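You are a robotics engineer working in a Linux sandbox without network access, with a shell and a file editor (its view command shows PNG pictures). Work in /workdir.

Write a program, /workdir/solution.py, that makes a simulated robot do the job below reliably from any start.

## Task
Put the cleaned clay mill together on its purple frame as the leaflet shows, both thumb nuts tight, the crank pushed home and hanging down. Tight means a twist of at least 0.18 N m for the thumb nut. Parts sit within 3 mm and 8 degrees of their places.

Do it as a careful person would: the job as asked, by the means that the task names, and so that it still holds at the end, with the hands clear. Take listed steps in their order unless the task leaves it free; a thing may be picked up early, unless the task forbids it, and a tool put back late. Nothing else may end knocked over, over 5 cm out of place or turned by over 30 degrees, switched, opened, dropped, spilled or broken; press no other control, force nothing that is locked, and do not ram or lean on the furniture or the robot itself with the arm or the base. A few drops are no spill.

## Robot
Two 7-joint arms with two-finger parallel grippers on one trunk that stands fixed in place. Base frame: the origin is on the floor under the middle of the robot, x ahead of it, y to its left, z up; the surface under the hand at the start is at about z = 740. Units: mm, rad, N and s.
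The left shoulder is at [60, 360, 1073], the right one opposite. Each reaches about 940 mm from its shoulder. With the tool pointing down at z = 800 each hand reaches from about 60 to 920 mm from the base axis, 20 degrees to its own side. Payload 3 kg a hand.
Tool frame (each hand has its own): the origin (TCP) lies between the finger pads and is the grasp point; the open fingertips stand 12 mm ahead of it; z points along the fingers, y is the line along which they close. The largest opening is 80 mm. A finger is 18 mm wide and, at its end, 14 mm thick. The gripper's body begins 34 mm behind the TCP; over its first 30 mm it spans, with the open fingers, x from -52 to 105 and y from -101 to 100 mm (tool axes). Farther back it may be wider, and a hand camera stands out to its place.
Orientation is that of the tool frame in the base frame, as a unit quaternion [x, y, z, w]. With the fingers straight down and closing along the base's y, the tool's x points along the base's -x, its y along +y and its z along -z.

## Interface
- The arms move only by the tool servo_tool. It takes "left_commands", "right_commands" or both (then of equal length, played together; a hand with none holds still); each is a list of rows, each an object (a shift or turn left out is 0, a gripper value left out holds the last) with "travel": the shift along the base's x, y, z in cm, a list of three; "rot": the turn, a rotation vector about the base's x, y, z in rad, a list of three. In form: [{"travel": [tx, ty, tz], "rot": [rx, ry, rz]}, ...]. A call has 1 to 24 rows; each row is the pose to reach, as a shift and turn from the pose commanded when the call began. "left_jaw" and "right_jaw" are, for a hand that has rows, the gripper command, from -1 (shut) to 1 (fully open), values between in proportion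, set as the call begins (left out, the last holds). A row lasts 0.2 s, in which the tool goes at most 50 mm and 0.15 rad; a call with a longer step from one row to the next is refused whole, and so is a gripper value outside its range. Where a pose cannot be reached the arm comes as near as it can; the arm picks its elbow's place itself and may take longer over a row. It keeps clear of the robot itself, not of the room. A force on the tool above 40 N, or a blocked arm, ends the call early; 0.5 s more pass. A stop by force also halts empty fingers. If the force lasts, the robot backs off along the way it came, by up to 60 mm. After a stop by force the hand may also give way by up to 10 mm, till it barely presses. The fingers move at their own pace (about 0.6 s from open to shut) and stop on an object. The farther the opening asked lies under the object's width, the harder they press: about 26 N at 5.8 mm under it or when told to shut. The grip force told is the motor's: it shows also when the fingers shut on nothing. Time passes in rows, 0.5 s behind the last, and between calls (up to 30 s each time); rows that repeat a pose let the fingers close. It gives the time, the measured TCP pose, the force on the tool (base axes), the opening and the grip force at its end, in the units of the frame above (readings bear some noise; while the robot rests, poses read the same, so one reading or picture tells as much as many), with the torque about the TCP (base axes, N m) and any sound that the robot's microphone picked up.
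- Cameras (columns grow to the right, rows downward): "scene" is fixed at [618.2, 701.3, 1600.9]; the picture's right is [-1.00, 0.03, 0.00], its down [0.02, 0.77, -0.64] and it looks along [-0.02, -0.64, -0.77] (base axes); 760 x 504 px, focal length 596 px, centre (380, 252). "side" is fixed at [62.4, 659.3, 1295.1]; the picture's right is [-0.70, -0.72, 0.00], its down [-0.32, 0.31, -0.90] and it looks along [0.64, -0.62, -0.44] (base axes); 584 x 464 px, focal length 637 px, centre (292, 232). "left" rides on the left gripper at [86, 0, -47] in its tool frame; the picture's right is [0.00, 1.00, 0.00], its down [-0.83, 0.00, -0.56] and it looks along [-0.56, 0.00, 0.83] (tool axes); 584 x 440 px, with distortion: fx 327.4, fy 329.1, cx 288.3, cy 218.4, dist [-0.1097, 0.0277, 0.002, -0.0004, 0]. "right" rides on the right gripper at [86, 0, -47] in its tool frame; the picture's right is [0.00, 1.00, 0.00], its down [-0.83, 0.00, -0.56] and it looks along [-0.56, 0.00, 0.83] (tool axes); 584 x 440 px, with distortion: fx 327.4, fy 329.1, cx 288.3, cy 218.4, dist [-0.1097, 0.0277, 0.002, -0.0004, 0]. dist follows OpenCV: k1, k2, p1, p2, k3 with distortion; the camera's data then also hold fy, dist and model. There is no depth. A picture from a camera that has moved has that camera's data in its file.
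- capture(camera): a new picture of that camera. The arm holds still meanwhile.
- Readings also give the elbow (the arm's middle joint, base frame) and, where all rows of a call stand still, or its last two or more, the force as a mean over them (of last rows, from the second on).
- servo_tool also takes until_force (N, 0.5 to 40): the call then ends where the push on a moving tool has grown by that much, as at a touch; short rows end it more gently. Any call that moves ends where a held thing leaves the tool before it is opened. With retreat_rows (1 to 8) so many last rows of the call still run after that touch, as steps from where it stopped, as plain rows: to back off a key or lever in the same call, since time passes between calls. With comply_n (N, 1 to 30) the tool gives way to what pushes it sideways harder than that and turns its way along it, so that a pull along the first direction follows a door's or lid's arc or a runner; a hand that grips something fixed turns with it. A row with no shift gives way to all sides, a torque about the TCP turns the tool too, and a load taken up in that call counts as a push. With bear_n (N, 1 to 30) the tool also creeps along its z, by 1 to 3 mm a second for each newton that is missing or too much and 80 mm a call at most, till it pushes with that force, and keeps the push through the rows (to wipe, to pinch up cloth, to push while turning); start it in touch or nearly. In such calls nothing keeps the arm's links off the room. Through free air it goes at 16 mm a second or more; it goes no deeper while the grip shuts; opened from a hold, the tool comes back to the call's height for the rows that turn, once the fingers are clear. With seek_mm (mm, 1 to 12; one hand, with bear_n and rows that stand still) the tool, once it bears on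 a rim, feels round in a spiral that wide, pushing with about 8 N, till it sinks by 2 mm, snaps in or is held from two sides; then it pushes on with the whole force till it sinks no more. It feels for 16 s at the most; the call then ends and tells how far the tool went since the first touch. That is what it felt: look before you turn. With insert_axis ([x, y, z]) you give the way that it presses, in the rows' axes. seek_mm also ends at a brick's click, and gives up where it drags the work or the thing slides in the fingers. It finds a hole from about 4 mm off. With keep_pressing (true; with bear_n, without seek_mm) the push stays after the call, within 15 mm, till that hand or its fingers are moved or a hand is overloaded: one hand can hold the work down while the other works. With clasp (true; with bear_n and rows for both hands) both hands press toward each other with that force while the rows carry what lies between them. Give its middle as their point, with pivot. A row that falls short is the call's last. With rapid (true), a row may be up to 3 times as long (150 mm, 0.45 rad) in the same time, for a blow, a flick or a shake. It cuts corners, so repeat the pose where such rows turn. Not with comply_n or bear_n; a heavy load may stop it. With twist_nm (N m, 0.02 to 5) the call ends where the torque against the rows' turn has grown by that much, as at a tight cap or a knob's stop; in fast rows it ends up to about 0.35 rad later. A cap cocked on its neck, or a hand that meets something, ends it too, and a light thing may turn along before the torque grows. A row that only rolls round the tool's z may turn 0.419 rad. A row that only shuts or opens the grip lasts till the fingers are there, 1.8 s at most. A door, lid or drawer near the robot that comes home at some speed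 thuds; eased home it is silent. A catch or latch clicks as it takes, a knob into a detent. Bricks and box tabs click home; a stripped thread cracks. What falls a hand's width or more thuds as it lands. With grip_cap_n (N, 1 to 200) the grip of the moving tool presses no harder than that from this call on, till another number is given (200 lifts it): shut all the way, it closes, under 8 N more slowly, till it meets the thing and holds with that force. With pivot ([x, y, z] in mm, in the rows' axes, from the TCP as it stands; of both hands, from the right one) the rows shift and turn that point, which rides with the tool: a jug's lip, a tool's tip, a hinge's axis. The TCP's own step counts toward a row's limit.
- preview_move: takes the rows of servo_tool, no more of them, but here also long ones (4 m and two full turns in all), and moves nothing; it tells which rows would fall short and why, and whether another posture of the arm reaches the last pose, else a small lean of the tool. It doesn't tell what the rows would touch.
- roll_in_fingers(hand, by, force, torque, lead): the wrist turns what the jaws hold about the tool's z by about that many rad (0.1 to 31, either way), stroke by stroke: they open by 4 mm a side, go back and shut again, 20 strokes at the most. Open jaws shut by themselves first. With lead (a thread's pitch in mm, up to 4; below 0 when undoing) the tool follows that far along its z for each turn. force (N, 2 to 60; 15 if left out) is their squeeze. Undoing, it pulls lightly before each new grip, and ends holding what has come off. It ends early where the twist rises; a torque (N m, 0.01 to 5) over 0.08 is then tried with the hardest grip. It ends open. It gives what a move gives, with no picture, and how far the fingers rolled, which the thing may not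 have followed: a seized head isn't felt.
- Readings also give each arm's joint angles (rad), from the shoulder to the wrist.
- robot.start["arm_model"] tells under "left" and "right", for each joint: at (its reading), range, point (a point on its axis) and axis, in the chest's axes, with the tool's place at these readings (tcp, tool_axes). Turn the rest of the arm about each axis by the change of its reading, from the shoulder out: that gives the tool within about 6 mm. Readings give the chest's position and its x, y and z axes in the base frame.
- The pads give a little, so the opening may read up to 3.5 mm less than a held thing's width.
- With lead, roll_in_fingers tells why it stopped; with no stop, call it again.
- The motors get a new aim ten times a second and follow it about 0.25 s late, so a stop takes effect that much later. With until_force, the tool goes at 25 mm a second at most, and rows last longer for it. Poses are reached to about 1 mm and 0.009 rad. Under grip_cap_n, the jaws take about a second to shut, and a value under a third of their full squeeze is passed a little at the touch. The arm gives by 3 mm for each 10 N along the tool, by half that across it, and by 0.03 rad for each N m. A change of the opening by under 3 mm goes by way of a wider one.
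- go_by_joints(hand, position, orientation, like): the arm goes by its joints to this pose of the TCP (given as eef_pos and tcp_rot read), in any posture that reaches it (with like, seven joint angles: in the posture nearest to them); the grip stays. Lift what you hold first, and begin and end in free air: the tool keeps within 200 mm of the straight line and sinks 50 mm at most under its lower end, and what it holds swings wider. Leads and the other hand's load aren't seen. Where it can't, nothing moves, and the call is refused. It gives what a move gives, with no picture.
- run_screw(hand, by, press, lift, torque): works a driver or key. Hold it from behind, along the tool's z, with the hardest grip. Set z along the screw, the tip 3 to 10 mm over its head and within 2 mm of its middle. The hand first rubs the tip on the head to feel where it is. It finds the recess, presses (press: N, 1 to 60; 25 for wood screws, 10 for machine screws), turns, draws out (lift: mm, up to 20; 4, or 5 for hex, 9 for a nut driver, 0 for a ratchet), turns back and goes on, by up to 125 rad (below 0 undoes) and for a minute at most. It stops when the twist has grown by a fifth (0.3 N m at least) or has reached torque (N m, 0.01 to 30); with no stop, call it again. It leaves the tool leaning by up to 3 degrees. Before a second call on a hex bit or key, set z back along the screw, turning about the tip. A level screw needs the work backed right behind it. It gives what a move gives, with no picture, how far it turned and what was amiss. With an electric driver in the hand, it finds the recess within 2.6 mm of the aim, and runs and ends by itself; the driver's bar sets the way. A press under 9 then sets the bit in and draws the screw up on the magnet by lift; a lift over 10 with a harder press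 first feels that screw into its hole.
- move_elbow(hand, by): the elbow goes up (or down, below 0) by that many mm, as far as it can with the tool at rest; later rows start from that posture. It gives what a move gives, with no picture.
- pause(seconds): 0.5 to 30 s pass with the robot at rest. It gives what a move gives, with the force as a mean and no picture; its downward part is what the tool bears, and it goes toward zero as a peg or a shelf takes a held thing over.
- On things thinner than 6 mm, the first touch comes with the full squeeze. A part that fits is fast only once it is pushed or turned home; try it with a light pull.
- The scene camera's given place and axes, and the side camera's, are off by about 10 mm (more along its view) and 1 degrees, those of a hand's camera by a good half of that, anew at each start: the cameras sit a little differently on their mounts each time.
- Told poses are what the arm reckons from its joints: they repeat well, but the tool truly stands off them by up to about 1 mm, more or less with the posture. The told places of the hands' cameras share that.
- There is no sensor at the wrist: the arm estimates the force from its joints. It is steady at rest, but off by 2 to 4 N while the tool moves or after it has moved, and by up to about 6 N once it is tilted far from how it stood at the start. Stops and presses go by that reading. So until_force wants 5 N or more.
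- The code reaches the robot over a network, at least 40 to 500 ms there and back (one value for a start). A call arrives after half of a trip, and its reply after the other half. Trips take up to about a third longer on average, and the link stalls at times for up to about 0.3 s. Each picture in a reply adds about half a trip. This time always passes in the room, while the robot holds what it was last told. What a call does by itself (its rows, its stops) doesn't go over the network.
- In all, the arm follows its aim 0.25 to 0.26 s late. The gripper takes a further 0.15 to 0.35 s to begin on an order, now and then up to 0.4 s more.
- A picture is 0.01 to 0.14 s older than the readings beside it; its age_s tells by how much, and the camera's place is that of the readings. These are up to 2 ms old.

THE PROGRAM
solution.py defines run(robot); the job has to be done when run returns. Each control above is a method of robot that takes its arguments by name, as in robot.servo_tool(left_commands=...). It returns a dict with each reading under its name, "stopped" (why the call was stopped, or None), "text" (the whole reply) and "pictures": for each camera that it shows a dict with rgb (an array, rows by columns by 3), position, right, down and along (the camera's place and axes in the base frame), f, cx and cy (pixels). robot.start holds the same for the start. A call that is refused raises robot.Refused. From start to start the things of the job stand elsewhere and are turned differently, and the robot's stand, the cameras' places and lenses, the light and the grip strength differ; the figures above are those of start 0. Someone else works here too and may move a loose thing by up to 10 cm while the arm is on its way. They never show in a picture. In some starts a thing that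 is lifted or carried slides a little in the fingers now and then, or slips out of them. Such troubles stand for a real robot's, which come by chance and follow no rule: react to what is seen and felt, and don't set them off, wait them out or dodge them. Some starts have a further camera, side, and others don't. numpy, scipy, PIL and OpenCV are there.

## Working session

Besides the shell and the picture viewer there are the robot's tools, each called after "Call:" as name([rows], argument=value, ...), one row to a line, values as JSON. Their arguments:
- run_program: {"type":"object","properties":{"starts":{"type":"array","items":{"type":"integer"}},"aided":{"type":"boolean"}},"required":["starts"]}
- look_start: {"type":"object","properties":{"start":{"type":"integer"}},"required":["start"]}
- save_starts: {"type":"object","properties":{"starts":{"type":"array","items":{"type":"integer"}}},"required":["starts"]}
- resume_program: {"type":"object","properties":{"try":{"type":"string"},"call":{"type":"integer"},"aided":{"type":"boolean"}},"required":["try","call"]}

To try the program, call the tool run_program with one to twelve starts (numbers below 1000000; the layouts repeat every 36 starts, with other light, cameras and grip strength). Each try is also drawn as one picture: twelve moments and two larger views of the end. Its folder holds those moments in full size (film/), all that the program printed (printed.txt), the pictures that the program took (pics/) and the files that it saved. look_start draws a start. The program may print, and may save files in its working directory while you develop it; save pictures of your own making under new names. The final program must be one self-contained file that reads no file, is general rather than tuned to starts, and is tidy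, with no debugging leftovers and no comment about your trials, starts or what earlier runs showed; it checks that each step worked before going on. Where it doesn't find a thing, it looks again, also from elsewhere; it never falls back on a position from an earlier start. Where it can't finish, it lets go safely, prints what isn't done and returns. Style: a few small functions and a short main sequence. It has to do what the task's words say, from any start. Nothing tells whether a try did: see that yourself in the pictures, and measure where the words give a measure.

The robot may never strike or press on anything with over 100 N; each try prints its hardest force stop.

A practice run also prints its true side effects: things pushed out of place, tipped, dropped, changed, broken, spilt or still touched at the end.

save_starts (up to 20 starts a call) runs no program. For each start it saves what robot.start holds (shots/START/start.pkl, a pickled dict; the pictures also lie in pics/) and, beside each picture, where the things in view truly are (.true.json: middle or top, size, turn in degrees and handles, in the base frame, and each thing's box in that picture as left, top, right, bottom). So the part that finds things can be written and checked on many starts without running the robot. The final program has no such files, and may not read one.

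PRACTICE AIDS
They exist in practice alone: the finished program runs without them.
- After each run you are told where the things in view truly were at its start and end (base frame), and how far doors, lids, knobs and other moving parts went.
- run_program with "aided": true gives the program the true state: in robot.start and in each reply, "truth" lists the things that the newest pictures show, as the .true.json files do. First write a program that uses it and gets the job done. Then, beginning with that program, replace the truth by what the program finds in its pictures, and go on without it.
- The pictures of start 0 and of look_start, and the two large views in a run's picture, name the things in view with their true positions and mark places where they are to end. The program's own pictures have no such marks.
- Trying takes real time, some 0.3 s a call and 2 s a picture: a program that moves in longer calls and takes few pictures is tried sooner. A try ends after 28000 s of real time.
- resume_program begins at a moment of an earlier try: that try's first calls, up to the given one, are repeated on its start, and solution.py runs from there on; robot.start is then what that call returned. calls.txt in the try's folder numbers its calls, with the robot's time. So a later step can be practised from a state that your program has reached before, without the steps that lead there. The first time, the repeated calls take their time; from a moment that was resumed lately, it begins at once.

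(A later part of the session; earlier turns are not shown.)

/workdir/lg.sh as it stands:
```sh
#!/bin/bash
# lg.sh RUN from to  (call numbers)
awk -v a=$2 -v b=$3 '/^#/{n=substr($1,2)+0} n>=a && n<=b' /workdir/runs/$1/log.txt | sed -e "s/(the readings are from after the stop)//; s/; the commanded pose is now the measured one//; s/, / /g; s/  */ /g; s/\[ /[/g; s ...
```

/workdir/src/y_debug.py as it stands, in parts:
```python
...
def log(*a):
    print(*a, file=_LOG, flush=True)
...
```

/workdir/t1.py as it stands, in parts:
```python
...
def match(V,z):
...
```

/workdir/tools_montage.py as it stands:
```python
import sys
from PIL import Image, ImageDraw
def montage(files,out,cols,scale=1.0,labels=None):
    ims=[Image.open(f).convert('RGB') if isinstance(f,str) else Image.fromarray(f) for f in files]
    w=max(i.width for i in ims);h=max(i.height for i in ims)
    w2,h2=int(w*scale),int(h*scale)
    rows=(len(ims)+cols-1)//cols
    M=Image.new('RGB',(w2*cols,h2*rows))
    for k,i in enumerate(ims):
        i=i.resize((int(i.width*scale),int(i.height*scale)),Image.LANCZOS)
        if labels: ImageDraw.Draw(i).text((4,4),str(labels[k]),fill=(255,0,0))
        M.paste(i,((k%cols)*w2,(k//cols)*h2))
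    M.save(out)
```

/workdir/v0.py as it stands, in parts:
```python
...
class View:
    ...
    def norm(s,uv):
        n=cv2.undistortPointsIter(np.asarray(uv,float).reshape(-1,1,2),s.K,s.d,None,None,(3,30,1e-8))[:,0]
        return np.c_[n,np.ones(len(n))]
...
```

Call:
run_program(starts=[0,1,2,3,4,5,6,8,9,10,11,12], aided=true)

```text
start 0: the program ran to its end; ended at 775 s after 243 calls; force stops 0; side effects: none; picture: runs/012_start0/film.png
truly, at the start (base frame, mm): steel roller middle [652.0, 289.0, 763.0], turned -170.0 degrees; scraper plate middle [551.0, 271.0, 771.0], turned -80.0 degrees; bearing cover middle [930.0, -205.0, 745.0], turned -131.0 degrees; steel roller middle [708.0, 298.0, 763.0], turned 10.0 degrees; scraper plate middle [595.0, 278.0, 771.0], turned -80.0 degrees; bearing cover middle [508.0, 57.0, 745.0], turned 123.0 degrees; catch tray middle [825.0, -174.0, 749.0], turned -88.0 degrees; crank handle middle [583.0, -164.0, 749.0], turned -87.0 degrees; thumb nut middle [698.0, -183.0, 748.0], turned -123.0 degrees; thumb nut middle [667.0, -237.0, 748.0], turned 81.0 degrees; drying rest middle [630.0, 285.0, 750.0], turned -80.0 degrees; black daisy bead middle [625.0, -417.0, 759.0], turned 127.0 degrees; pink round bead middle [685.0, -394.0, 756.0], turned -159.0 degrees; pen blank middle [795.0, -405.0, 822.0], turned -90.0 degrees; yellow drum bead middle [685.0, -440.0, 757.0], turned 164.0 degrees; silver end cap middle [625.0, -463.0, 756.0], turned 90.0 degrees
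truly, at the end (base frame, mm): steel roller middle [719.0, 1.0, 831.0], turned 180.0 degrees; scraper plate middle [663.0, 0.0, 823.0], turned -90.0 degrees; bearing cover middle [706.0, -87.0, 851.0], turned -90.0 degrees; steel roller middle [692.0, 0.0, 831.0], turned -180.0 degrees; scraper plate middle [747.0, 0.0, 823.0], turned -90.0 degrees; bearing cover middle [706.0, 88.0, 851.0], turned 90.0 degrees; catch tray middle [705.0, 4.0, 755.0], turned -90.0 degrees; crank handle middle [583.0, -164.0, 749.0], turned -87.0 degrees; thumb nut middle [705.0, -88.0, 864.0], turned 118.0 degrees; thumb nut middle [705.0, 88.0, 864.0], turned 80.0 degrees; leaflet middle [888.0, 144.0, 873.0], turned -82.0 degrees; pink round bead middle [685.0, -394.0, 756.0], turned -159.0 degrees; pen blank middle [795.0, -405.0, 822.0], turned -90.0 degrees; black daisy bead middle [625.0, -417.0, 759.0], turned 127.0 degrees; drying rest middle [629.0, 285.0, 750.0], turned -80.0 degrees; yellow drum bead middle [685.0, -440.0, 757.0], turned 164.0 degrees
tra/r 1.2 0.68 2.1; rol/l 0.6 0.70 1.4; rol/l 0.7 0.93 1.3; scr/l 0.7 0.97 0.8; scr/l 0.9 1.00 1.1; cov/l 0.2 0.80 0.9; cov/r 0.5 0.75 2.0; nut/r 5.8 0.84 0.5; nut/r 5.7 0.93 0.6

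start 1: the program ran to its end; ended at 848 s after 253 calls; force stops 0; side effects: none; picture: runs/012_start1/film.png
truly, at the start (base frame, mm): steel roller middle [617.0, 254.0, 763.0], turned 178.0 degrees; scraper plate middle [514.0, 257.0, 771.0], turned -92.0 degrees; bearing cover middle [575.0, 71.0, 745.0], turned -78.0 degrees; steel roller middle [674.0, 252.0, 763.0], turned -2.0 degrees; scraper plate middle [559.0, 256.0, 771.0], turned -92.0 degrees; bearing cover middle [694.0, -231.0, 745.0], turned 38.0 degrees; catch tray middle [866.0, -279.0, 749.0], turned -22.0 degrees; crank handle middle [466.0, -100.0, 749.0], turned -118.0 degrees; thumb nut middle [632.0, -142.0, 748.0], turned 17.0 degrees; thumb nut middle [564.0, -217.0, 748.0], turned 53.0 degrees; drying rest middle [594.0, 255.0, 750.0], turned -92.0 degrees; black daisy bead middle [625.0, -417.0, 759.0], turned 127.0 degrees; pink round bead middle [685.0, -394.0, 756.0], turned -159.0 degrees; silver end cap middle [625.0, -463.0, 756.0], turned 90.0 degrees; bead board middle [655.0, -440.0, 748.0], turned -90.0 degrees; yellow drum bead middle [685.0, -440.0, 757.0], turned 164.0 degrees
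truly, at the end (base frame, mm): steel roller middle [691.0, 1.0, 831.0], turned -180.0 degrees; scraper plate middle [663.0, -1.0, 823.0], turned -90.0 degrees; bearing cover middle [705.0, 88.0, 851.0], turned -90.0 degrees; steel roller middle [718.0, 0.0, 831.0], turned 0.0 degrees; scraper plate middle [747.0, 0.0, 823.0], turned -90.0 degrees; bearing cover middle [706.0, -87.0, 851.0], turned -90.0 degrees; catch tray middle [705.0, 1.0, 755.0], turned 90.0 degrees; crank handle middle [466.0, -100.0, 749.0], turned -118.0 degrees; thumb nut middle [705.0, -88.0, 864.0], turned -43.0 degrees; thumb nut middle [705.0, 88.0, 864.0], turned 135.0 degrees; leaflet middle [929.0, 15.0, 873.0], turned -87.0 degrees; pen blank middle [795.0, -405.0, 822.0], turned -90.0 degrees; drying rest middle [594.0, 255.0, 750.0], turned -92.0 degrees; bead board middle [655.0, -440.0, 748.0], turned -90.0 degrees; pen blank rack middle [795.0, -440.0, 760.0], turned -90.0 degrees
tra/r 0.3 0.74 3.7; rol/l 0.5 0.81 1.0; rol/l 14.4 0.90 1.5; scr/l 2.4 0.87 1.0; scr/r 0.6 0.98 1.3; cov/l 0.5 0.91 1.4; cov/r 0.5 0.69 1.4; nut/l 8.5 0.80 0.7; nut/r 5.7 0.91 0.5

start 2: the simulator could not run this start; take another

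start 3: the program ran to its end; ended at 283 s after 100 calls; force stops 0; side effects: none; picture: runs/012_start3/film.png
truly, at the start (base frame, mm): steel roller middle [675.0, 341.0, 763.0], turned -145.0 degrees; scraper plate middle [591.0, 282.0, 771.0], turned -55.0 degrees; bearing cover middle [782.0, -137.0, 745.0], turned 172.0 degrees; steel roller middle [722.0, 374.0, 763.0], turned 35.0 degrees; scraper plate middle [628.0, 308.0, 771.0], turned -55.0 degrees; bearing cover middle [573.0, 9.0, 745.0], turned 22.0 degrees; catch tray middle [914.0, -160.0, 749.0], turned 177.0 degrees; crank handle middle [599.0, -127.0, 749.0], turned -95.0 degrees; thumb nut middle [482.0, 90.0, 748.0], turned 53.0 degrees; thumb nut middle [449.0, -53.0, 748.0], turned -66.0 degrees; black daisy bead middle [625.0, -317.0, 759.0], turned 127.0 degrees; pink round bead middle [685.0, -294.0, 756.0], turned -159.0 degrees; yellow drum bead middle [685.0, -340.0, 757.0], turned 164.0 degrees; bead board middle [655.0, -340.0, 748.0], turned -90.0 degrees; silver end cap middle [625.0, -363.0, 756.0], turned 90.0 degrees; pen blank middle [795.0, -305.0, 822.0], turned -90.0 degrees
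truly, at the end (base frame, mm): steel roller middle [675.0, 341.0, 763.0], turned -145.0 degrees; scraper plate middle [591.0, 282.0, 771.0], turned -55.0 degrees; bearing cover middle [782.0, -137.0, 745.0], turned 172.0 degrees; steel roller middle [722.0, 374.0, 763.0], turned 35.0 degrees; scraper plate middle [628.0, 308.0, 771.0], turned -55.0 degrees; bearing cover middle [573.0, 9.0, 745.0], turned 22.0 degrees; catch tray middle [705.0, 100.0, 755.0], turned 90.0 degrees; crank handle middle [599.0, -127.0, 749.0], turned -95.0 degrees; thumb nut middle [482.0, 90.0, 748.0], turned 53.0 degrees; thumb nut middle [449.0, -53.0, 748.0], turned -66.0 degrees; leaflet middle [902.0, 194.0, 873.0], turned -91.0 degrees; drying rest middle [657.0, 328.0, 750.0], turned -55.0 degrees; silver end cap middle [625.0, -363.0, 756.0], turned 90.0 degrees; black daisy bead middle [625.0, -317.0, 759.0], turned 127.0 degrees; purple round bead middle [685.0, -386.0, 757.0], turned 90.0 degrees; bead board middle [655.0, -340.0, 748.0], turned -90.0 degrees
[47 the tray is no longer where it was]; tra/l 1.1 0.64 4.1; END 100 not seated

start 4: the program ran to its end; ended at 333 s after 171 calls; force stops 0; side effects: none; picture: runs/012_start4/film.png
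truly, at the start (base frame, mm): steel roller middle [661.0, 178.0, 763.0], turned -152.0 degrees; scraper plate middle [569.0, 130.0, 771.0], turned -62.0 degrees; bearing cover middle [524.0, -127.0, 745.0], turned -60.0 degrees; steel roller middle [711.0, 204.0, 763.0], turned 28.0 degrees; scraper plate middle [609.0, 151.0, 771.0], turned -62.0 degrees; bearing cover middle [665.0, -271.0, 745.0], turned -106.0 degrees; catch tray middle [856.0, -236.0, 749.0], turned -10.0 degrees; crank handle middle [502.0, -235.0, 749.0], turned -73.0 degrees; thumb nut middle [614.0, -186.0, 748.0], turned 69.0 degrees; thumb nut middle [612.0, -385.0, 748.0], turned 126.0 degrees; black daisy bead middle [625.0, -467.0, 759.0], turned 127.0 degrees; pink round bead middle [685.0, -444.0, 756.0], turned -159.0 degrees; silver end cap middle [625.0, -513.0, 756.0], turned 90.0 degrees; yellow drum bead middle [685.0, -490.0, 757.0], turned 164.0 degrees; bead board middle [655.0, -490.0, 748.0], turned -90.0 degrees; drying rest middle [641.0, 167.0, 750.0], turned -62.0 degrees
truly, at the end (base frame, mm): steel roller middle [691.0, -50.0, 831.0], turned -180.0 degrees; scraper plate middle [747.0, -49.0, 823.0], turned -90.0 degrees; bearing cover middle [524.0, -127.0, 745.0], turned -60.0 degrees; steel roller middle [718.0, -49.0, 831.0], turned 0.0 degrees; scraper plate middle [571.0, 28.0, 742.0], turned -47.0 degrees; bearing cover middle [665.0, -271.0, 745.0], turned -106.0 degrees; catch tray middle [706.0, -50.0, 755.0], turned -90.0 degrees; crank handle middle [502.0, -235.0, 749.0], turned -73.0 degrees; thumb nut middle [614.0, -186.0, 748.0], turned 69.0 degrees; thumb nut middle [612.0, -385.0, 748.0], turned 126.0 degrees; pink round bead middle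 [685.0, -444.0, 756.0], turned -159.0 degrees; pen blank middle [795.0, -455.0, 822.0], turned -90.0 degrees; black daisy bead middle [625.0, -467.0, 759.0], turned 127.0 degrees; yellow drum bead middle [685.0, -490.0, 757.0], turned 164.0 degrees; bead board middle [655.0, -490.0, 748.0], turned -90.0 degrees; silver end cap middle [625.0, -513.0, 756.0], turned 90.0 degrees
tra/r 2.5 0.94 2.3; rol/l 0.6 0.87 0.9; rol/l 0.5 0.95 1.4; scr/r 0.4 1.00 1.3; [135 the left arm was stopped on its way (stopped in row 11 (left hand): the held thing left the tool; the commanded pose is now the measured one)]; [152 a scraper is nowhere to be seen]; [168 a scraper is nowhere to be seen]; END 171 gave up

start 5: the simulator could not run this start; take another

start 6: the program ran to its end; ended at 158 s after 68 calls; force stops 0; side effects: none; picture: runs/012_start6/film.png
truly, at the start (base frame, mm): steel roller middle [611.0, 258.0, 763.0], turned -158.0 degrees; scraper plate middle [515.0, 220.0, 771.0], turned -68.0 degrees; bearing cover middle [805.0, -86.0, 745.0], turned -177.0 degrees; steel roller middle [664.0, 279.0, 763.0], turned 22.0 degrees; scraper plate middle [557.0, 237.0, 771.0], turned -68.0 degrees; bearing cover middle [718.0, -210.0, 745.0], turned 58.0 degrees; catch tray middle [831.0, -301.0, 749.0], turned -1.0 degrees; crank handle middle [532.0, -242.0, 749.0], turned -111.0 degrees; thumb nut middle [617.0, -167.0, 748.0], turned -130.0 degrees; thumb nut middle [478.0, -28.0, 748.0], turned 140.0 degrees; black daisy bead middle [625.0, -417.0, 759.0], turned 127.0 degrees; drying rest middle [590.0, 250.0, 750.0], turned -68.0 degrees; pink round bead middle [685.0, -394.0, 756.0], turned -159.0 degrees; pen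 blank middle [795.0, -405.0, 822.0], turned -90.0 degrees; yellow drum bead middle [685.0, -440.0, 757.0], turned 164.0 degrees; silver end cap middle [625.0, -463.0, 756.0], turned 90.0 degrees
truly, at the end (base frame, mm): steel roller middle [611.0, 258.0, 763.0], turned -158.0 degrees; scraper plate middle [515.0, 220.0, 771.0], turned -68.0 degrees; bearing cover middle [805.0, -86.0, 745.0], turned -177.0 degrees; steel roller middle [664.0, 279.0, 763.0], turned 22.0 degrees; scraper plate middle [557.0, 237.0, 771.0], turned -68.0 degrees; bearing cover middle [718.0, -210.0, 745.0], turned 58.0 degrees; catch tray middle [704.0, -2.0, 755.0], turned 90.0 degrees; crank handle middle [532.0, -242.0, 749.0], turned -111.0 degrees; thumb nut middle [617.0, -167.0, 748.0], turned -130.0 degrees; thumb nut middle [478.0, -28.0, 748.0], turned 140.0 degrees; leaflet middle [944.0, 2.0, 873.0], turned -89.0 degrees; drying rest middle [590.0, 250.0, 750.0], turned -68.0 degrees; pink round bead middle [685.0, -394.0, 756.0], turned -159.0 degrees; pen blank middle [795.0, -405.0, 822.0], turned -90.0 degrees; black daisy bead middle [625.0, -417.0, 759.0], turned 127.0 degrees
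tra/r 5.3 0.98 4.2; END 68 not seated

start 8: the simulator could not run this start; take another

start 9: the program ran to its end; ended at 178 s after 66 calls; force stops 0; side effects: none; picture: runs/012_start9/film.png
truly, at the start (base frame, mm): steel roller middle [649.0, 352.0, 763.0], turned 172.0 degrees; scraper plate middle [547.0, 365.0, 771.0], turned -98.0 degrees; bearing cover middle [557.0, 29.0, 745.0], turned 21.0 degrees; steel roller middle [705.0, 344.0, 763.0], turned -8.0 degrees; scraper plate middle [591.0, 359.0, 771.0], turned -98.0 degrees; bearing cover middle [797.0, -93.0, 745.0], turned 6.0 degrees; catch tray middle [915.0, -187.0, 749.0], turned -178.0 degrees; crank handle middle [604.0, -139.0, 749.0], turned -116.0 degrees; thumb nut middle [611.0, 158.0, 748.0], turned 167.0 degrees; thumb nut middle [803.0, -210.0, 748.0], turned -8.0 degrees; drying rest middle [626.0, 355.0, 750.0], turned -98.0 degrees; black daisy bead middle [675.0, -317.0, 759.0], turned 127.0 degrees; pink round bead middle [735.0, -294.0, 756.0], turned -159.0 degrees; silver end cap middle [675.0, -363.0, 756.0], turned 90.0 degrees
truly, at the end (base frame, mm): steel roller middle [649.0, 352.0, 763.0], turned 172.0 degrees; scraper plate middle [547.0, 365.0, 771.0], turned -98.0 degrees; bearing cover middle [557.0, 29.0, 745.0], turned 21.0 degrees; steel roller middle [705.0, 344.0, 763.0], turned -8.0 degrees; scraper plate middle [591.0, 359.0, 771.0], turned -98.0 degrees; bearing cover middle [797.0, -93.0, 745.0], turned 6.0 degrees; catch tray middle [754.0, 101.0, 755.0], turned 90.0 degrees; crank handle middle [604.0, -139.0, 749.0], turned -116.0 degrees; thumb nut middle [611.0, 158.0, 748.0], turned 167.0 degrees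; thumb nut middle [803.0, -210.0, 748.0], turned -8.0 degrees; leaflet middle [976.0, 146.0, 873.0], turned -89.0 degrees; drying rest middle [626.0, 355.0, 750.0], turned -98.0 degrees; silver end cap middle [675.0, -363.0, 756.0], turned 90.0 degrees; black daisy bead middle [675.0, -317.0, 759.0], turned 127.0 degrees; pink round bead middle [735.0, -294.0, 756.0], turned -159.0 degrees
tra/l 1.4 0.94 4.3; END 66 not seated

start 10: the simulator could not run this start; take another

start 11: the simulator could not run this start; take another

start 12: the program ran to its end; ended at 259 s after 99 calls; force stops 0; side effects: none; picture: runs/012_start12/film.png
truly, at the start (base frame, mm): steel roller middle [731.0, 227.0, 763.0], turned 171.0 degrees; scraper plate middle [629.0, 243.0, 771.0], turned -99.0 degrees; bearing cover middle [495.0, -236.0, 745.0], turned 177.0 degrees; steel roller middle [787.0, 218.0, 763.0], turned -9.0 degrees; scraper plate middle [673.0, 236.0, 771.0], turned -99.0 degrees; bearing cover middle [727.0, -257.0, 745.0], turned -1.0 degrees; catch tray middle [908.0, -343.0, 749.0], turned 171.0 degrees; crank handle middle [585.0, -302.0, 749.0], turned -79.0 degrees; thumb nut middle [628.0, 20.0, 748.0], turned 57.0 degrees; thumb nut middle [455.0, -32.0, 748.0], turned 12.0 degrees; drying rest middle [709.0, 230.0, 750.0], turned -99.0 degrees; black daisy bead middle [625.0, -467.0, 759.0], turned 127.0 degrees; pink round bead middle [685.0, -444.0, 756.0], turned -159.0 degrees; silver end cap middle [625.0, -513.0, 756.0], turned 90.0 degrees; yellow drum bead middle [685.0, -490.0, 757.0], turned 164.0 degrees; bead board middle [655.0, -490.0, 748.0], turned -90.0 degrees
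truly, at the end (base frame, mm): steel roller middle [730.0, 225.0, 763.0], turned 171.0 degrees; scraper plate middle [629.0, 243.0, 771.0], turned -99.0 degrees; bearing cover middle [495.0, -236.0, 745.0], turned 177.0 degrees; steel roller middle [787.0, 218.0, 763.0], turned 171.0 degrees; scraper plate middle [673.0, 236.0, 771.0], turned -99.0 degrees; bearing cover middle [727.0, -257.0, 745.0], turned -1.0 degrees; catch tray middle [705.0, -50.0, 755.0], turned 90.0 degrees; crank handle middle [585.0, -302.0, 749.0], turned -79.0 degrees; thumb nut middle [628.0, 20.0, 748.0], turned 57.0 degrees; thumb nut middle [455.0, -32.0, 748.0], turned 12.0 degrees; drying rest middle [708.0, 230.0, 750.0], turned -99.0 degrees; black daisy bead middle [625.0, -467.0, 759.0], turned 127.0 degrees; silver end cap middle [625.0, -513.0, 756.0], turned 90.0 degrees; bead board middle [655.0, -490.0, 748.0], turned -90.0 degrees; yellow drum bead middle [685.0, -490.0, 757.0], turned 164.0 degrees; pink round bead middle [685.0, -444.0, 756.0], turned -159.0 degrees
tra/r 0.5 0.63 3.3; [64 the roller slipped out of the fingers]; [80 a roller is nowhere to be seen]; [96 a roller is nowhere to be seen]; END 99 gave up
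```

```bash
cd /workdir; ls -d runs/012*; ls runs/012_start2 2>/dev/null | head; df -h . | tail -1; free -g | head -2; nproc; for s in 0 1 3 4 6 9 12; do echo "== $s"; grep TRUE runs/012_start$s/log.txt | awk '{k=$3; $2="";$4="";$5=""; print}' | sed 's/\[ /[/; s/ \]/]/; s/  */ /g; s/\[[0-9.]*, [0-9.]*\]//' | awk '{n=$2; line[NR]=$0; name[NR]=n; v[NR]=substr($1,2)} END{for(i=1;i<=NR;i++){ if(i==1||v[i]-v[i-1]>6){printf "\n%s",line[i]; c=0} else {c++; if(c==1||i==NR||v[i+1]-v[i]>6){sub(name[i],"",line[i]); printf " |%s",line[i]}}}}'; echo; done
```

```text
runs/012_start0
runs/012_start1
runs/012_start10
runs/012_start11
runs/012_start12
runs/012_start2
runs/012_start3
runs/012_start4
runs/012_start5
runs/012_start6
runs/012_start8
runs/012_start9
log.txt
pics
printed.txt
solution.py
v002.pkl
v004.pkl
v006.pkl
v008.pkl
v010.pkl
v012.pkl
/dev/vda        252G  2.5G   79G   4% /
               total        used        free      shared  buff/cache   available
Mem:               3           0           3           0           0           3
2
== 0

v40 tray [2.3 0.1 1.4] -89.0 0  |v42  [2.1 -0.1 1.3] -90.0 1  |v46  [2.9 -0.1 0.9] -90.0 1 
v59 roller [1.1 -0.3 -0.5] 154.0 90  |v61  [1.1 0.7 -0.5] -99.0 90  |v70  [0.8 -0.1 -0.6] 173.0 90 
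v82 roller [1.1 0.2 0.] 56.0 90  |v84  [1.3 -0.2 -0.] 0.0 90  |v93  [0.9 0.6 -0.3] 0.0 90 
v105 scraper [0. -0.4 -1.] -80.0 1  |v107  [1.1 0.2 -0.6] -90.0 0  |v116  [0.8 0.1 -0.9] -90.0 0 
v128 scraper [0.3 0.4 -0.] -80.0 1  |v130  [0.7 0.2 -0.2] -90.0 0  |v139  [0.3 -0.1 0.7] -90.0 0 
v151 cover [0.5 -0.1 -0.6] 123.0 0  |v153  [0.4 -0.3 -0.7] 90.0 0  |v157  [1.1 -0.3 -0.] 90.0 0 
v183 cover [1.1 -0.3 -0.3] -119.0 0  |v185  [0.5 -0. 0.2] -90.0 0  |v189  [1.1 -0.1 -0.2] -90.0 0 
v202 nut [-0.6 -0.3 -0.3] 82.0 0  |v204  [-0.3 0.1 -0.8] 111.0 1  |v212  [-0.4 -0.1 -0.6] 112.0 0 
v227 nut [-1.1 0.4 -0.3] -123.0 0  |v229  [-0.9 -0.4 -0.6] 147.0 1  |v235  [-0.7 -0.3 -0.5] 148.0 0 
== 1

v50 tray [0.3 -0.1 0.9] -60.0 0  |v53  [0.4 -0.4 0.3] 90.0 0  |v62  [0.5 -0.1 0.7] 90.0 0 
v75 roller [-0.4 0.4 0.4] 173.0 90  |v77  [-0.8 0.1 0.7] 6.0 90  |v86  [-0.3 0.1 1.] -2.0 90 
v98 roller [0.4 -0.1 -0.9] 12.0 90  |v100  [1.2 -0. -0.2] 1.0 90  |v109  [0.1 0.5 -1.1] -2.0 86 
v121 scraper [0.8 0. -0.6] -92.0 0  |v123  [1.9 0.2 4.] -90.0 4  |v132  [2.7 -0.5 7.3] -90.0 1 
v145 scraper [0.8 -0.4 -0.4] -92.0 0  |v147  [0.6 0.1 0.4] -90.0 1  |v156  [0.9 0.4 -0.4] -90.0 0 
v169 cover [0.1 0.1 0.9] -78.0 0  |v171  [0.7 0.2 0.4] -90.0 0  |v179  [0.9 0. 0.9] -90.0 0 
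v192 cover [0.1 -0. -0.6] 38.0 0  |v194  [0.2 -0.4 -0.9] -90.0 0  |v198  [-0.4 0.1 -1.3] -90.0 0 
v211 nut [-0.3 -0.1 -1.] 53.0 0  |v213  [-0.5 -0.4 1.9] 23.0 1  |v222  [-0.5 0. 1.8] 23.0 1 
v239 nut [0. 0.4 0.3] 17.0 1  |v241  [-0.5 -0. 0.6] -14.0 2  |v245  [-0.1 -0.4 0.7] -15.0 0 
== 3

v83 tray [0.3 -0.7 0.] -180.0 0  |v86  [0.9 -0.4 -0.2] 90.0 1  |v95  [0.9 -0.4 -0.3] 90.0 0 
== 4

v40 tray [1. 1.2 0.1] -10.0 0  |v42  [0.6 -0.4 2.9] -90.0 3  |v50  [0.8 -0.3 2.8] -90.0 0 
v63 roller [0.8 0.3 -0.6] 32.0 90  |v65  [0.5 0.2 -0.9] 0.0 90  |v74  [1.2 1. -0.2] 0.0 90 
v86 roller [-0.9 0.3 0.7] 138.0 90  |v88  [-0.7 0.3 0.8] 1.0 91  |v97  [-0.9 -0.1 1.1] 0.0 90 
v110 scraper [1.3 -0.6 -0.6] -62.0 1  |v112  [1.6 -0.6 -0.7] -90.0 1  |v121  [1.7 -0.2 -1.1] -90.0 1 
v134 scraper [0.2 1.2 0.6] -62.0 0  |v136  [3. 86. 60.9] -90.0 0 
== 6

v50 tray [-0.3 -0.1 0.1] -30.0 0  |v54  [0.2 0.1 5.6] 89.0 8  |v63  [-1. -0.5 4.2] 90.0 0 
== 9

v51 tray [-0.4 0.5 0.3] 90.0 0  |v53  [0.7 -0.3 7.5] 90.0 26  |v61  [-0.9 -0. 0.9] 90.0 0 
== 12

v40 tray [-0.1 0.2 0.2] 171.0 0  |v42  [0.7 -0.3 0.2] 90.0 1  |v51  [0.1 0.4 -0.3] 90.0 0 
v64 roller [-1.2 -0.6 29.1] 171.0 90  |v65  [-1.2 -0.6 29.1] 171.0 90 
```

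```bash
cd /workdir && dmesg 2>/dev/null | grep -i -E "oom|killed" | tail -5; for s in 2 5 8 10 11; do tail -1 runs/012_start$s/log.txt | cut -c1-100; cat runs/012_start$s/printed.txt | tail -2; done; ./lg.sh 012_start9 44 64 170; ./lg.sh 012_start1 118 134 170;  ./lg.sh 012_start12 60 66 200; ./lg.sh 012_start4 131 136 200
```

```text
#31 t50 r 13r [-360.5 -187.2   66.4]  -> [399.4, -470.1, 1050.0] F [1.3, 1.2, 1.5] M [-0.05, 0.13, -
#31 t64 r 13r [-360.  -187.5   65.6]  -> [400.0, -469.6, 1049.7] F [1.8, -0.4, 1.8] M [-0.07, 0.24, 
#29 t50 r 15r [  67.9 -239.4   11. ]  -> [760.7, -282.8, 983.7] F [-2.0, 1.4, -1.7] M [-0.11, -0.08,
#31 t57 r 13r [-360.2 -187.9   66.6]  -> [399.5, -470.3, 1050.1] F [-1.0, 0.5, -0.3] M [-0.07, -0.12
#31 t54 r 13r [-360.1 -187.7   65.7]  -> [399.4, -470.2, 1049.6] F [-0.8, 0.5, 0.5] M [0.02, -0.01, 
#44 t132 r 18r [-20.2 -544. 235.8] -> [400.1 -470.2 1049.2] F [0.9 1.4 0.8] o 12.2 0.1 
#45 t136 l 17r [19.4 -478.7 -237.3] {jaw: 0.73} -> [419.8 -8.4 812.6] F [0.9 0.5 0.3] o 68.8 0.2 
 v46 TRAY sup 0.98 moved [-0.58 -2.92 -0.02] [-0. -0. 0.09] at [419.42 -2.92 748.98]
#47 t139 l 2r [-0.4 0.2 -8.8] -> [418.9 -8.8 803.6] F [0.6 0.9 0.4] o 68.8 0.0 
#48 t142 l 11r [0.5 20.3 -40.3] {uf: 8.0} -> [419.4 11.7 764.0] F [1.1 0.9 -0.9] o 68.8 0.1 
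#49 t144 l 5r [0. 0. 0.] {jaw: -1.0} -> [419.5 11.7 764.1] F [0.7 1.0 -1.1] o 57.0 30.7 
#50 t147 l 5r [0. 0. 30.] -> [419.5 11.6 793.8] F [2.5 0.7 -1.6] o 57.0 31.3 
 v51 TRUE tray in tool [-0.4 0.5 0.3] 90.0 0 [770.0 788.0]
 v51 TRAY sup 0.94 moved [-0.41 -0.03 -0.56] [-0.44 -0. -0.] at [419.1 -2.86 778.62]
 v51 TRAY sup 0.95 moved [-0.44 -3.27 0.69] [-2.12 0.02 -0.] at [419.07 -6.1 779.87]
 v51 TRAY sup 0.94 moved [-0.41 -0.03 -0.56] [-0.44 0. -0.] at [419.1 -2.86 778.62]
#52 t152 l 16r [335.4 106.1 24.1] -> [755.1 117.7 818.1] F [0.6 0.3 -1.0] o 57.4 31.2 
 v53 TRUE tray in tool [0.7 -0.3 7.5] 90.0 26 [757.0 837.0]
 v53 TRAY sup 0.65 moved [0. -0.04 0.16] [-0.49 0. -0.02] at [755.44 103.91 803.29]
 v53 TRAY sup 0.65 moved [0. -0.04 0.16] [-0.49 0. -0.02] at [755.44 103.91 803.29]
 v53 TRAY sup 0.65 moved [0.01 -0.04 0.16] [-0.49 0. -0.02] at [755.45 103.91 803.29]
 v53 FRAME sup 0.83 moved [0.19 -0.22 -0.36] [-0.01 -0. -0.02] at [754.66 100.31 740.29]
#54 t154 l 3r [-0.7 -3.2 -8.4] -> [754.8 114.7 809.6] F [0.6 1.5 0.4] o 57.4 30.9 
 v55 TRUE tray in tool [0.5 0.1 7.1] 90.0 25 [750.0 827.0]
 v55 TRAY sup 0.65 moved [0.07 -0.05 0.18] [-0.5 -0.01 0.03] at [754.66 100.07 795.2]
 v55 TRAY sup 0.65 moved [0.07 -0.05 0.18] [-0.5 -0.01 0.02] at [754.66 100.07 795.2]
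 v55 TRAY sup 0.65 moved [0.07 -0.05 0.18] [-0.5 -0.01 0.03] at [754.66 100.07 795.2]
 v55 FRAME sup 0.93 moved [-0.2 -0.34 -0.22] [-0.01 -0. -0.01] at [754.28 100.19 740.43]
#56 t157 l 2r [-0.3 0.1 0.2] -> [754.8 114.5 809.6] F [0.6 1.6 0.5] o 57.4 31.0 
 v57 TRUE tray in tool [0.7 0.1 7.2] 90.0 25 [750.0 827.0]
 v57 TRAY sup 0.65 moved [0.09 -0.05 0.17] [-0.5 -0.01 0.02] at [754.68 100.07 795.2]
 v57 TRAY sup 0.65 moved [0.09 -0.05 0.17] [-0.5 -0.01 0.02] at [754.68 100.07 795.2]
 v57 TRAY sup 0.65 moved [0.1 -0.05 0.17] [-0.5 -0.01 0.02] at [754.69 100.07 795.2]
 v57 FRAME sup 0.93 moved [-0.18 -0.34 -0.2] [-0.01 -0. -0.01] at [754.29 100.19 740.45]
#58 t160 l 2r [-0.3 0.1 0.3] -> [754.4 114.9 810.2] F [0.4 1.6 -0.7] o 57.4 30.9 
 v59 TRUE tray in tool [0. 0.6 7.6] 90.0 25 [751.0 828.0]
 v59 TRAY sup 0.65 moved [0.11 -0.05 0.18] [-0.5 -0.01 0.02] at [754.48 100.09 795.69]
 v59 TRAY sup 0.65 moved [0.12 -0.05 0.16] [-0.5 -0.01 0.02] at [754.49 100.09 795.67]
 v59 TRAY sup 0.65 moved [0.12 -0.05 0.17] [-0.5 -0.01 0.02] at [754.49 100.09 795.68]
 v59 FRAME sup 0.93 moved [-0.16 -0.31 -0.21] [-0. -0. -0.01] at [754.31 100.22 740.43]
#60 t165 l 15r [0. 0. -40.] {uf: 7} -> [754.0 114.8 771.5] F [1.5 1.9 5.0] o 57.0 30.9 
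 v61 TRUE tray in tool [-0.9 -0. 0.9] 90.0 0 [746.0 765.0]
 v61 TRAY sup 0.95 moved [-0.4 -0.04 -0.39] [-0.4 0.03 -0.08] at [753.74 100.32 755.75]
 v61 TRAY sup 0.95 moved [-0.4 -0.04 -0.39] [-0.4 0.03 -0.08] at [753.74 100.32 755.75]
 v61 TRAY sup 0.95 moved [-0.4 -0.04 -0.39] [-0.4 0.03 -0.08] at [753.74 100.32 755.75]
#62 t168 l 5r [0. 0. 0.] {jaw: 0.6} -> [754.1 114.5 770.0] F [0.5 1.4 0.5] o 64.0 0.1 
#63 t170 l 3r [0. -3.6 7.1] -> [754.0 111.7 776.9] F [0.0 1.6 -1.2] o 64.0 0.1 
#64 t172 l 4r [0. 0. 45.] -> [754.0 111.4 821.9] F [2.3 1.1 -0.7] o 64.0 0.1 
#118 t258 l 11r [-0. -0.6 -45.2] {uf: 8.0} -> [559.4 273.0 794.8] F [0.3 0.3 -0.9] o 15.6 0.0 
#119 t261 l 5r [0. 0. 0.] {jaw: -1.0} -> [559.3 273.0 794.7] F [0.1 0.3 -0.8] o 3.4 22.0 
#120 t263 l 5r [0. 0. 30.] -> [559.5 273.3 824.9] F [1.2 -0.4 -1.3] o 3.4 22.2 
 v121 TRUE scraper in tool [0.8 0. -0.6] -92.0 0 [778.0 824.0]
 v121 SCRAPER sup 0.80 moved [-0.08 0.58 0.22] [0.14 -0.14 0.14] at [559.06 255.71 800.6]
 v121 SCRAPER sup 0.80 moved [-0.08 0.58 0.22] [0.14 -0.14 0.14] at [559.06 255.71 800.6]
 v121 SCRAPER sup 0.80 moved [-0.08 0.58 0.22] [0.14 -0.14 0.14] at [559.06 255.71 800.61]
#122 t267 l 13r [187.8 -255.4 84.6] -> [747.0 17.2 909.5] F [1.1 -0.2 -0.3] o 3.4 21.9 
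 v123 TRUE scraper in tool [1.9 0.2 4.] -90.0 4 [852.0 910.0]
 v123 SCRAPER sup 0.65 moved [-0.36 0.35 -0.19] [1.36 0.11 -0.03] at [746.84 -0.44 884.96]
 v123 SCRAPER sup 0.79 moved [-0.4 2.71 -0.4] [1.37 -0.42 0.22] at [746.8 1.93 884.75]
 v123 SCRAPER sup 0.79 moved [-0.4 2.72 -0.4] [1.34 -0.43 0.22] at [746.8 1.93 884.76]
 v123 FRAME sup 0.76 moved [0.16 -0.5 -0.01] [-0. 0. 0.02] at [705.53 -0.29 740.14]
#124 t269 l 3r [0.6 -1.5 -7.9] -> [748.0 15.9 901.6] F [1.9 0.7 0.9] o 3.1 21.6 
 v125 TRUE scraper in tool [2.7 0. 7.3] -90.0 2 [845.0 895.0]
 v125 SCRAPER sup 0.67 moved [-0.51 2.59 -0.13] [0.8 -0.11 0.19] at [747.34 0.01 877.6]
 v125 SCRAPER sup 0.86 moved [-0.54 3.22 -0.48] [1.68 -0.21 0.24] at [747.31 0.64 877.25]
 v125 SCRAPER sup 0.86 moved [-0.54 3.22 -0.47] [1.68 -0.21 0.25] at [747.31 0.64 877.26]
 v125 FRAME sup 0.84 moved [-0.25 -0.33 -0.09] [0. 0. -0.] at [705.13 -0.12 740.06]
#126 t271 l 2r [-0.3 -0.4 -0.3] -> [748.1 15.4 901.1] F [0.3 -0.4 0.8] o 3.1 22.6 
 v127 TRUE scraper in tool [2.5 -0.1 7.] -90.0 1 [845.0 894.0]
 v127 SCRAPER sup 0.66 moved [-0.5 2.13 -0.18] [1.2 -0.09 0.2] at [747.46 -1.08 876.9]
 v127 SCRAPER sup 0.86 moved [-0.52 3.14 -0.41] [1.56 -0.17 0.26] at [747.44 -0.07 876.67]
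 v127 SCRAPER sup 0.86 moved [-0.52 3.14 -0.4] [1.54 -0.17 0.26] at [747.44 -0.07 876.67]
 v127 FRAME sup 0.82 moved [-0.06 -0.43 -0.1] [0.01 0. 0.] at [705.31 -0.22 740.05]
#128 t273 l 2r [-0.2 -0. 0.4] -> [746.9 15.4 901.6] F [-0.9 -1.5 -1.0] o 3.1 21.8 
 v129 TRUE scraper in tool [2.5 0.3 7.4] -90.0 1 [846.0 895.0]
 v129 SCRAPER sup 0.68 moved [-0.5 2.22 -0.2] [1.29 -0.12 0.2] at [746.41 -1.17 877.65]
 v129 SCRAPER sup 0.86 moved [-0.5 3.14 -0.44] [1.54 -0.19 0.27] at [746.41 -0.24 877.41]
 v129 SCRAPER sup 0.85 moved [-0.49 3.15 -0.43] [1.55 -0.19 0.27] at [746.41 -0.23 877.41]
 v129 FRAME sup 0.87 moved [0.02 -0.58 -0.12] [0.01 -0. 0.] at [705.39 -0.38 740.03]
#130 t275 l 2r [0.7 -0. -0.3] -> [747.9 15.5 901.2] F [-1.2 -0.6 -1.1] o 3.1 22.1 
#131 t279 l 18r [0. 0. -48.] {uf: 7} -> [747.7 16.2 855.5] F [-4.1 2.1 1.3] o 3.1 22.0 
 v132 TRUE scraper in tool [2.7 -0.5 7.3] -90.0 1 [800.0 848.0]
 v132 SCRAPER sup 0.70 moved [-0.5 0.25 -0.03] [0.63 0.01 0.35] at [746.99 -2.51 831.13]
 v132 SCRAPER sup 0.89 moved [-0.48 2.47 -0.14] [0.36 -0.04 0.42] at [747. -0.3 831.02]
 v132 SCRAPER sup 0.61 moved [-0.51 1.56 -0.11] [0.48 0.03 0.31] at [746.98 -1.21 831.05]
#133 t283 l 5r [0. 0. 0.] {jaw: -0.74} -> [747.6 16.3 855.2] F [-1.4 0.9 -2.3] o 9.9 0.0 
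#134 t284 l 3r [0. 0.2 8.] -> [747.7 16.1 861.0] F [-0.1 1.5 -2.9] o 9.9 0.1 
#60 t170 l 2r [1. -0.9 -10.1] -> [731.5 231.1 811.0] F [-1.1 1.3 1.7] o 36.5 0.1 
#61 t174 l 11r [-0.3 -0.3 -45.1] {uf: 8.0} -> [731.2 231.1 766.2] F [-0.1 1.2 1.3] o 36.5 0.1 
#62 t176 l 5r [0. 0. 0.] {jaw: -1.0} -> [731.2 230.6 766.3] F [-3.1 2.1 2.8] o 24.3 42.8 
#63 t178 l 5r [0. 0. 30.] -> [731.3 230.0 795.7] F [-0.6 -0.7 1.8] o 0.0 28.3 {stopped:  5 (left hand): the held thing left the tool}
 v64 TRUE roller in tool [-1.2 -0.6 29.1] 171.0 90 [750.0 776.0]
TROUBLE the roller slipped out of the fingers
 v65 TRUE roller in tool [-1.2 -0.6 29.1] 171.0 90 [750.0 776.0]
#66 t184 l 5r [0. 0. 0.] {jaw: 0.0} -> [730.1 230.2 795.6] F [0.4 1.5 1.5] o 39.9 0.1 
#131 t253 l 10r [-0.7 -0.5 -44.9] {uf: 8.0} -> [598.2 165.3 795.3] F [1.1 -0.9 0.2] o 15.4 0.0 
#132 t255 l 5r [0. 0. 0.] {jaw: -1.0} -> [598.5 165.0 795.6] F [2.0 -1.0 0.9] o 3.2 32.2 
#133 t257 l 5r [0. 0. 30.] -> [598.7 165.2 825.2] F [0.5 -0.6 -1.5] o 3.2 32.0 
 v134 TRUE scraper in tool [0.2 1.2 0.6] -62.0 0 [777.0 823.0]
 v134 SCRAPER sup 0.89 moved [-0.53 1.06 -0.13] [1.13 0.15 0.55] at [606.51 149.23 800.71]
 v134 SCRAPER sup 0.89 moved [-0.53 1.06 -0.13] [1.13 0.15 0.55] at [606.51 149.23 800.71]
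 v134 SCRAPER sup 0.89 moved [-0.53 1.06 -0.13] [1.13 0.15 0.55] at [606.51 149.23 800.71]
#135 t261 l 11r [63.5 -197.8 84.9] -> [661.4 -32.8 908.7] F [0.1 -0.7 -0.4] o 0.0 22.5 {stopped:  11 (left hand): the held thing left the tool heard: thud}
TROUBLE the left arm was stopped on its way ( 11 (left hand): the held thing left the tool)
 v136 TRUE scraper in tool [3. 86. 60.9] -90.0 0 [800.0 845.0]
```

```bash
cd /workdir && grep -E "^#10[578]|v106|v109" runs/012_start1/log.txt | cut -c1-170 | uniq; for s in 0 3 6 9; do grep -B3 "INSPECT tray" runs/012_start$s/log.txt | grep -E "TRAY"; done; cat > tmp/x.py <<'E'
import subprocess,cv2,numpy as np
rows=[]
for run,ns in (('012_start0','35 40 51'),('012_start9','53 66 46'),('012_start1','106 109 114')):
    subprocess.run(f'python show.py {run} {ns} c=3 s=.9',shell=True); rows.append(cv2.imread('tmp/a.png'))
cv2.imwrite('tmp/a.png',np.vstack(rows))
E
python - < tmp/x.py
```

```text
#105 t232 l 2r [-0.3 -0.4  0.1]  -> [689.7, 3.8, 856.9] F [0.9, 0.6, -1.6] M [0.09, 0.11, 0.11] o 24.4 22.3 
   v106 TRUE roller in tool [ 0.2  0.2 -1.2] 0.0 91 [838.0, 873.0]
   v106 ROLLER sup 0.77 moved [-0.71  0.61  0.19] [-0.2  -0.   -0.13] at [692.21   0.27 855.43]
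   v106 ROLLER sup 0.81 moved [-0.73  0.63  0.2 ] [-0.22  0.   -0.18] at [692.19   0.3  855.44]
   v106 ROLLER sup 0.80 moved [-0.73  0.68  0.2 ] [-0.22  0.   -0.17] at [692.2    0.35 855.44]
   v106 FRAME sup 0.82 moved [ 0.05 -0.29 -0.07] [-0.01 -0.   -0.05] at [705.42  -0.08 740.08]
#107 t234 l 2r [-0.3 -0.4  0. ]  -> [688.9, 2.4, 857.1] F [0.1, 1.1, -2.3] M [0.29, 0.15, 0.14] o 24.4 21.8 
#108 t236 l 10r [  0.   0. -24.] {'until_force': 7} -> [688.5, 2.9, 847.5] F [-1.5, 0.2, -1.5] M [0.03, 0.13, 0.27] o 25.0 21.9 {'stopped': "stopped in row 6 (left hand):
   v109 TRUE roller in tool [ 0.1  0.5 -1.1] -2.0 86 [824.0, 869.0]
   v109 ROLLER sup 0.48 moved [-1.06  0.52  0.87] [-1.53 -0.02 -0.15] at [690.62  -0.44 847.41]
   v109 ROLLER sup 0.68 moved [-1.29  0.85  0.7 ] [-1.89 -0.02  0.24] at [690.38  -0.11 847.24]
   v109 ROLLER sup 0.26 moved [-0.2   0.2   1.47] [ 0.07 -0.   -0.26] at [691.47  -0.75 848.01]
   v51 TRAY sup 0.68 moved [ 1.3  -0.02  0.52] [-0.02  1.5   0.08] at [706.21   0.24 755.43]
   v100 TRAY sup 0.64 moved [ 2.09 -1.04 -2.66] [0.02 1.2  0.04] at [707.44  99.2  752.38]
   v68 TRAY sup 0.98 moved [ 1.51 -0.98 -2.69] [-0.16  1.69  0.01] at [706.61  -1.32 752.58]
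   v66 TRAY sup 0.94 moved [ 1.71 -0.55 -2.89] [0.04 1.68 0.  ] at [756.28  99.64 752.68]
```

View /workdir/tmp/a.png

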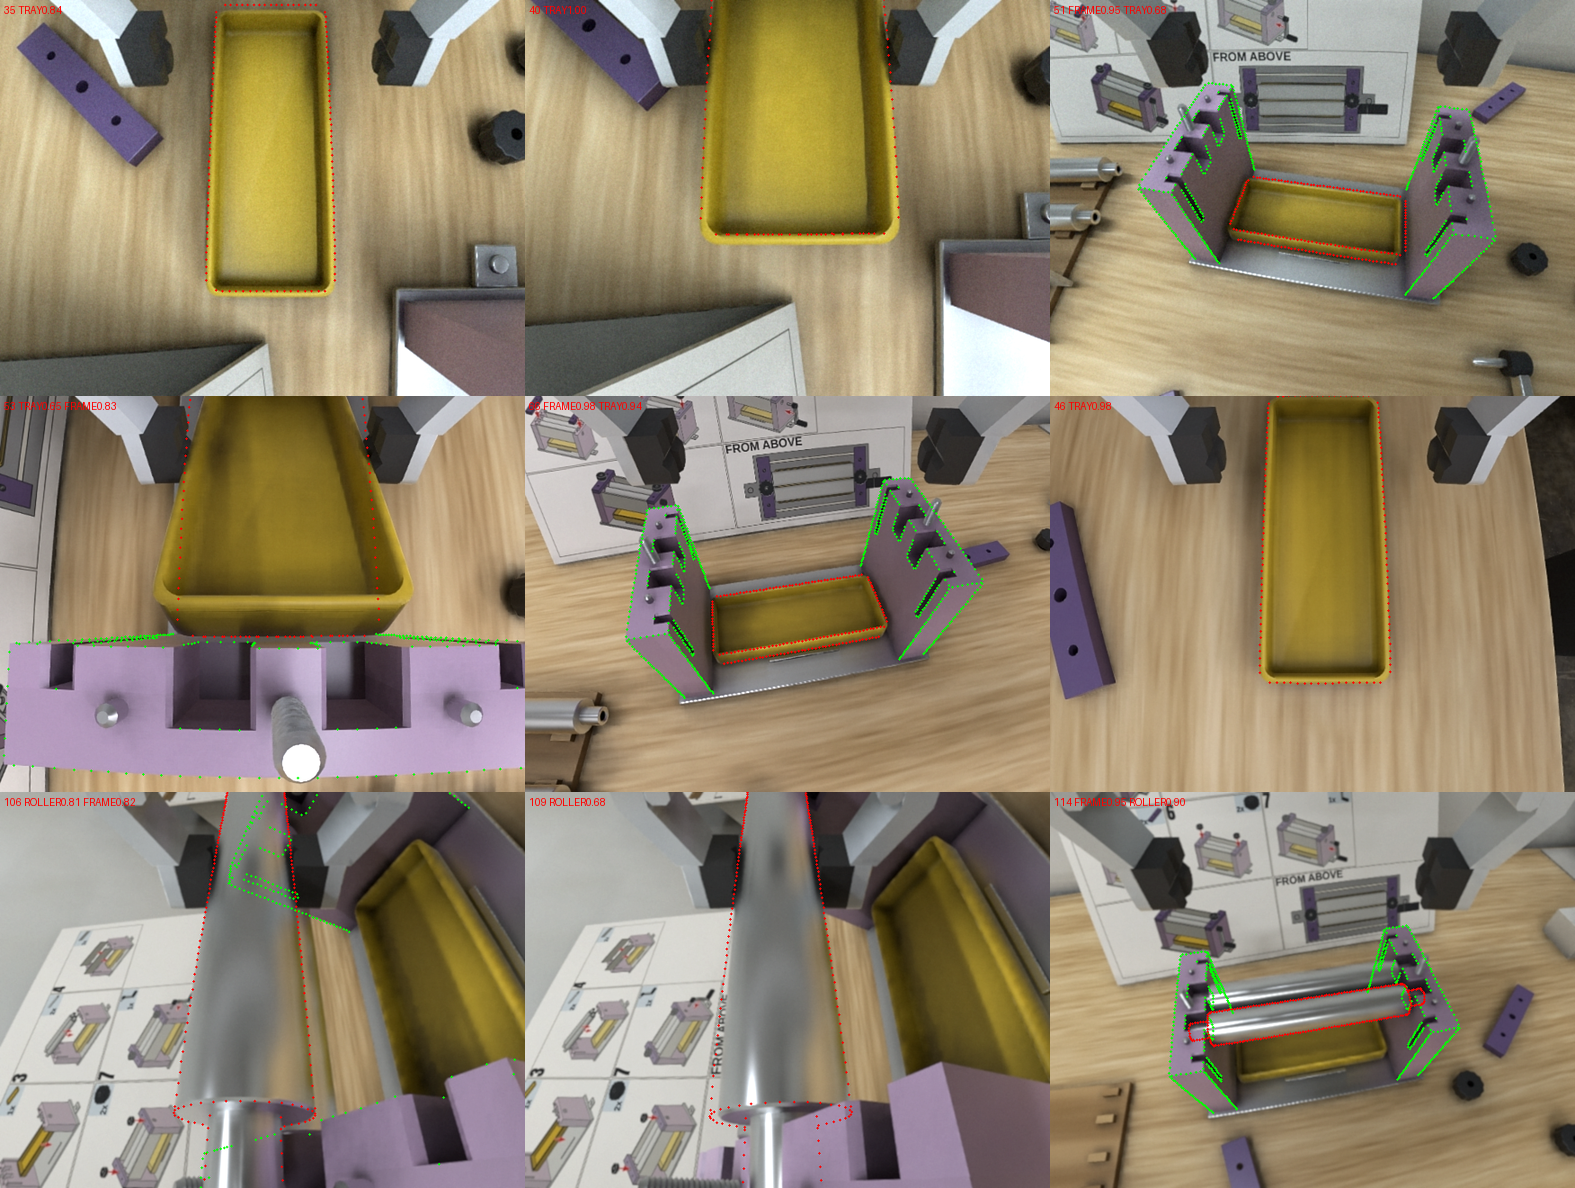

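```bash
cd /workdir && cat > tmp/x.py <<'E'
import re,glob,numpy as np
np.set_printoptions(precision=2,suppress=True,linewidth=200)
D=[]
for f in glob.glob('runs/012_start*/log.txt'):
    last={}
    for l in open(f):
        m=re.match(r"#(\d+) t\d+ (\w) (\d+)r \[([^\]]*)\](.*)-> \[([^\]]*)\]",l)
        if not m:
            if l.startswith('#'): last={}
            continue
        h=m[2]; tr=np.array(m[4].split(),float); p=np.array(m[6].split(','),float)
        if h in last and 'stopped' not in l:
            d=p-last[h][0]-tr
            if last[h][1] is not None: D.append((d,last[h][1],tr,last[h][2]))
            last[h]=(p,d,tr)
        else: last[h]=(p,None,tr)
D=np.array(D); n=np.linalg.norm(D[:,2],axis=1); n0=np.linalg.norm(D[:,3],axis=1)
for name,k in (('still',n==0),('tiny',(n>0)&(n<2)),('small',(n>=2)&(n<12)),('mid',(n>=12)&(n<60)),('big',n>=60)):
    k=k&(abs(D[:,0]).max(1)<4); k2=k&(n0>0)
    print(name,k.sum(),'std',D[k,0].std(0),'max',abs(D[k,0]).max(0),'corr prev',[round(np.corrcoef(D[k2,0,i],D[k2,1,i])[0,1],2) for i in range(3)],'corr travel',[round(np.corrcoef(D[k,0,i],D[k,2,i]+1e-9*np.random.rand(k.sum()))[0,1],2) for i in range(3)])
E
python - < tmp/x.py
```

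```text
still 64 std [0.15 0.22 0.33] max [0.6 1.2 1.5] corr prev [np.float64(-0.46), np.float64(-0.28), np.float64(-0.36)] corr travel [np.float64(0.02), np.float64(-0.2), np.float64(0.08)]
tiny 58 std [0.38 0.41 0.32] max [1. 1. 1.] corr prev [np.float64(-0.44), np.float64(-0.49), np.float64(-0.45)] corr travel [np.float64(0.43), np.float64(0.33), np.float64(0.07)]
small 91 std [0.34 0.35 0.51] max [0.9 0.9 2.3] corr prev [np.float64(-0.32), np.float64(-0.17), np.float64(-0.64)] corr travel [np.float64(-0.0), np.float64(-0.09), np.float64(-0.39)]
mid 139 std [0.46 0.36 0.52] max [3.7 0.9 2.5] corr prev [np.float64(-0.22), np.float64(-0.37), np.float64(-0.17)] corr travel [np.float64(-0.06), np.float64(0.04), np.float64(-0.22)]
big 286 std [0.46 0.45 0.42] max [3.4 1.2 2.4] corr prev [np.float64(-0.51), np.float64(-0.5), np.float64(-0.48)] corr travel [np.float64(0.23), np.float64(0.03), np.float64(0.01)]
```

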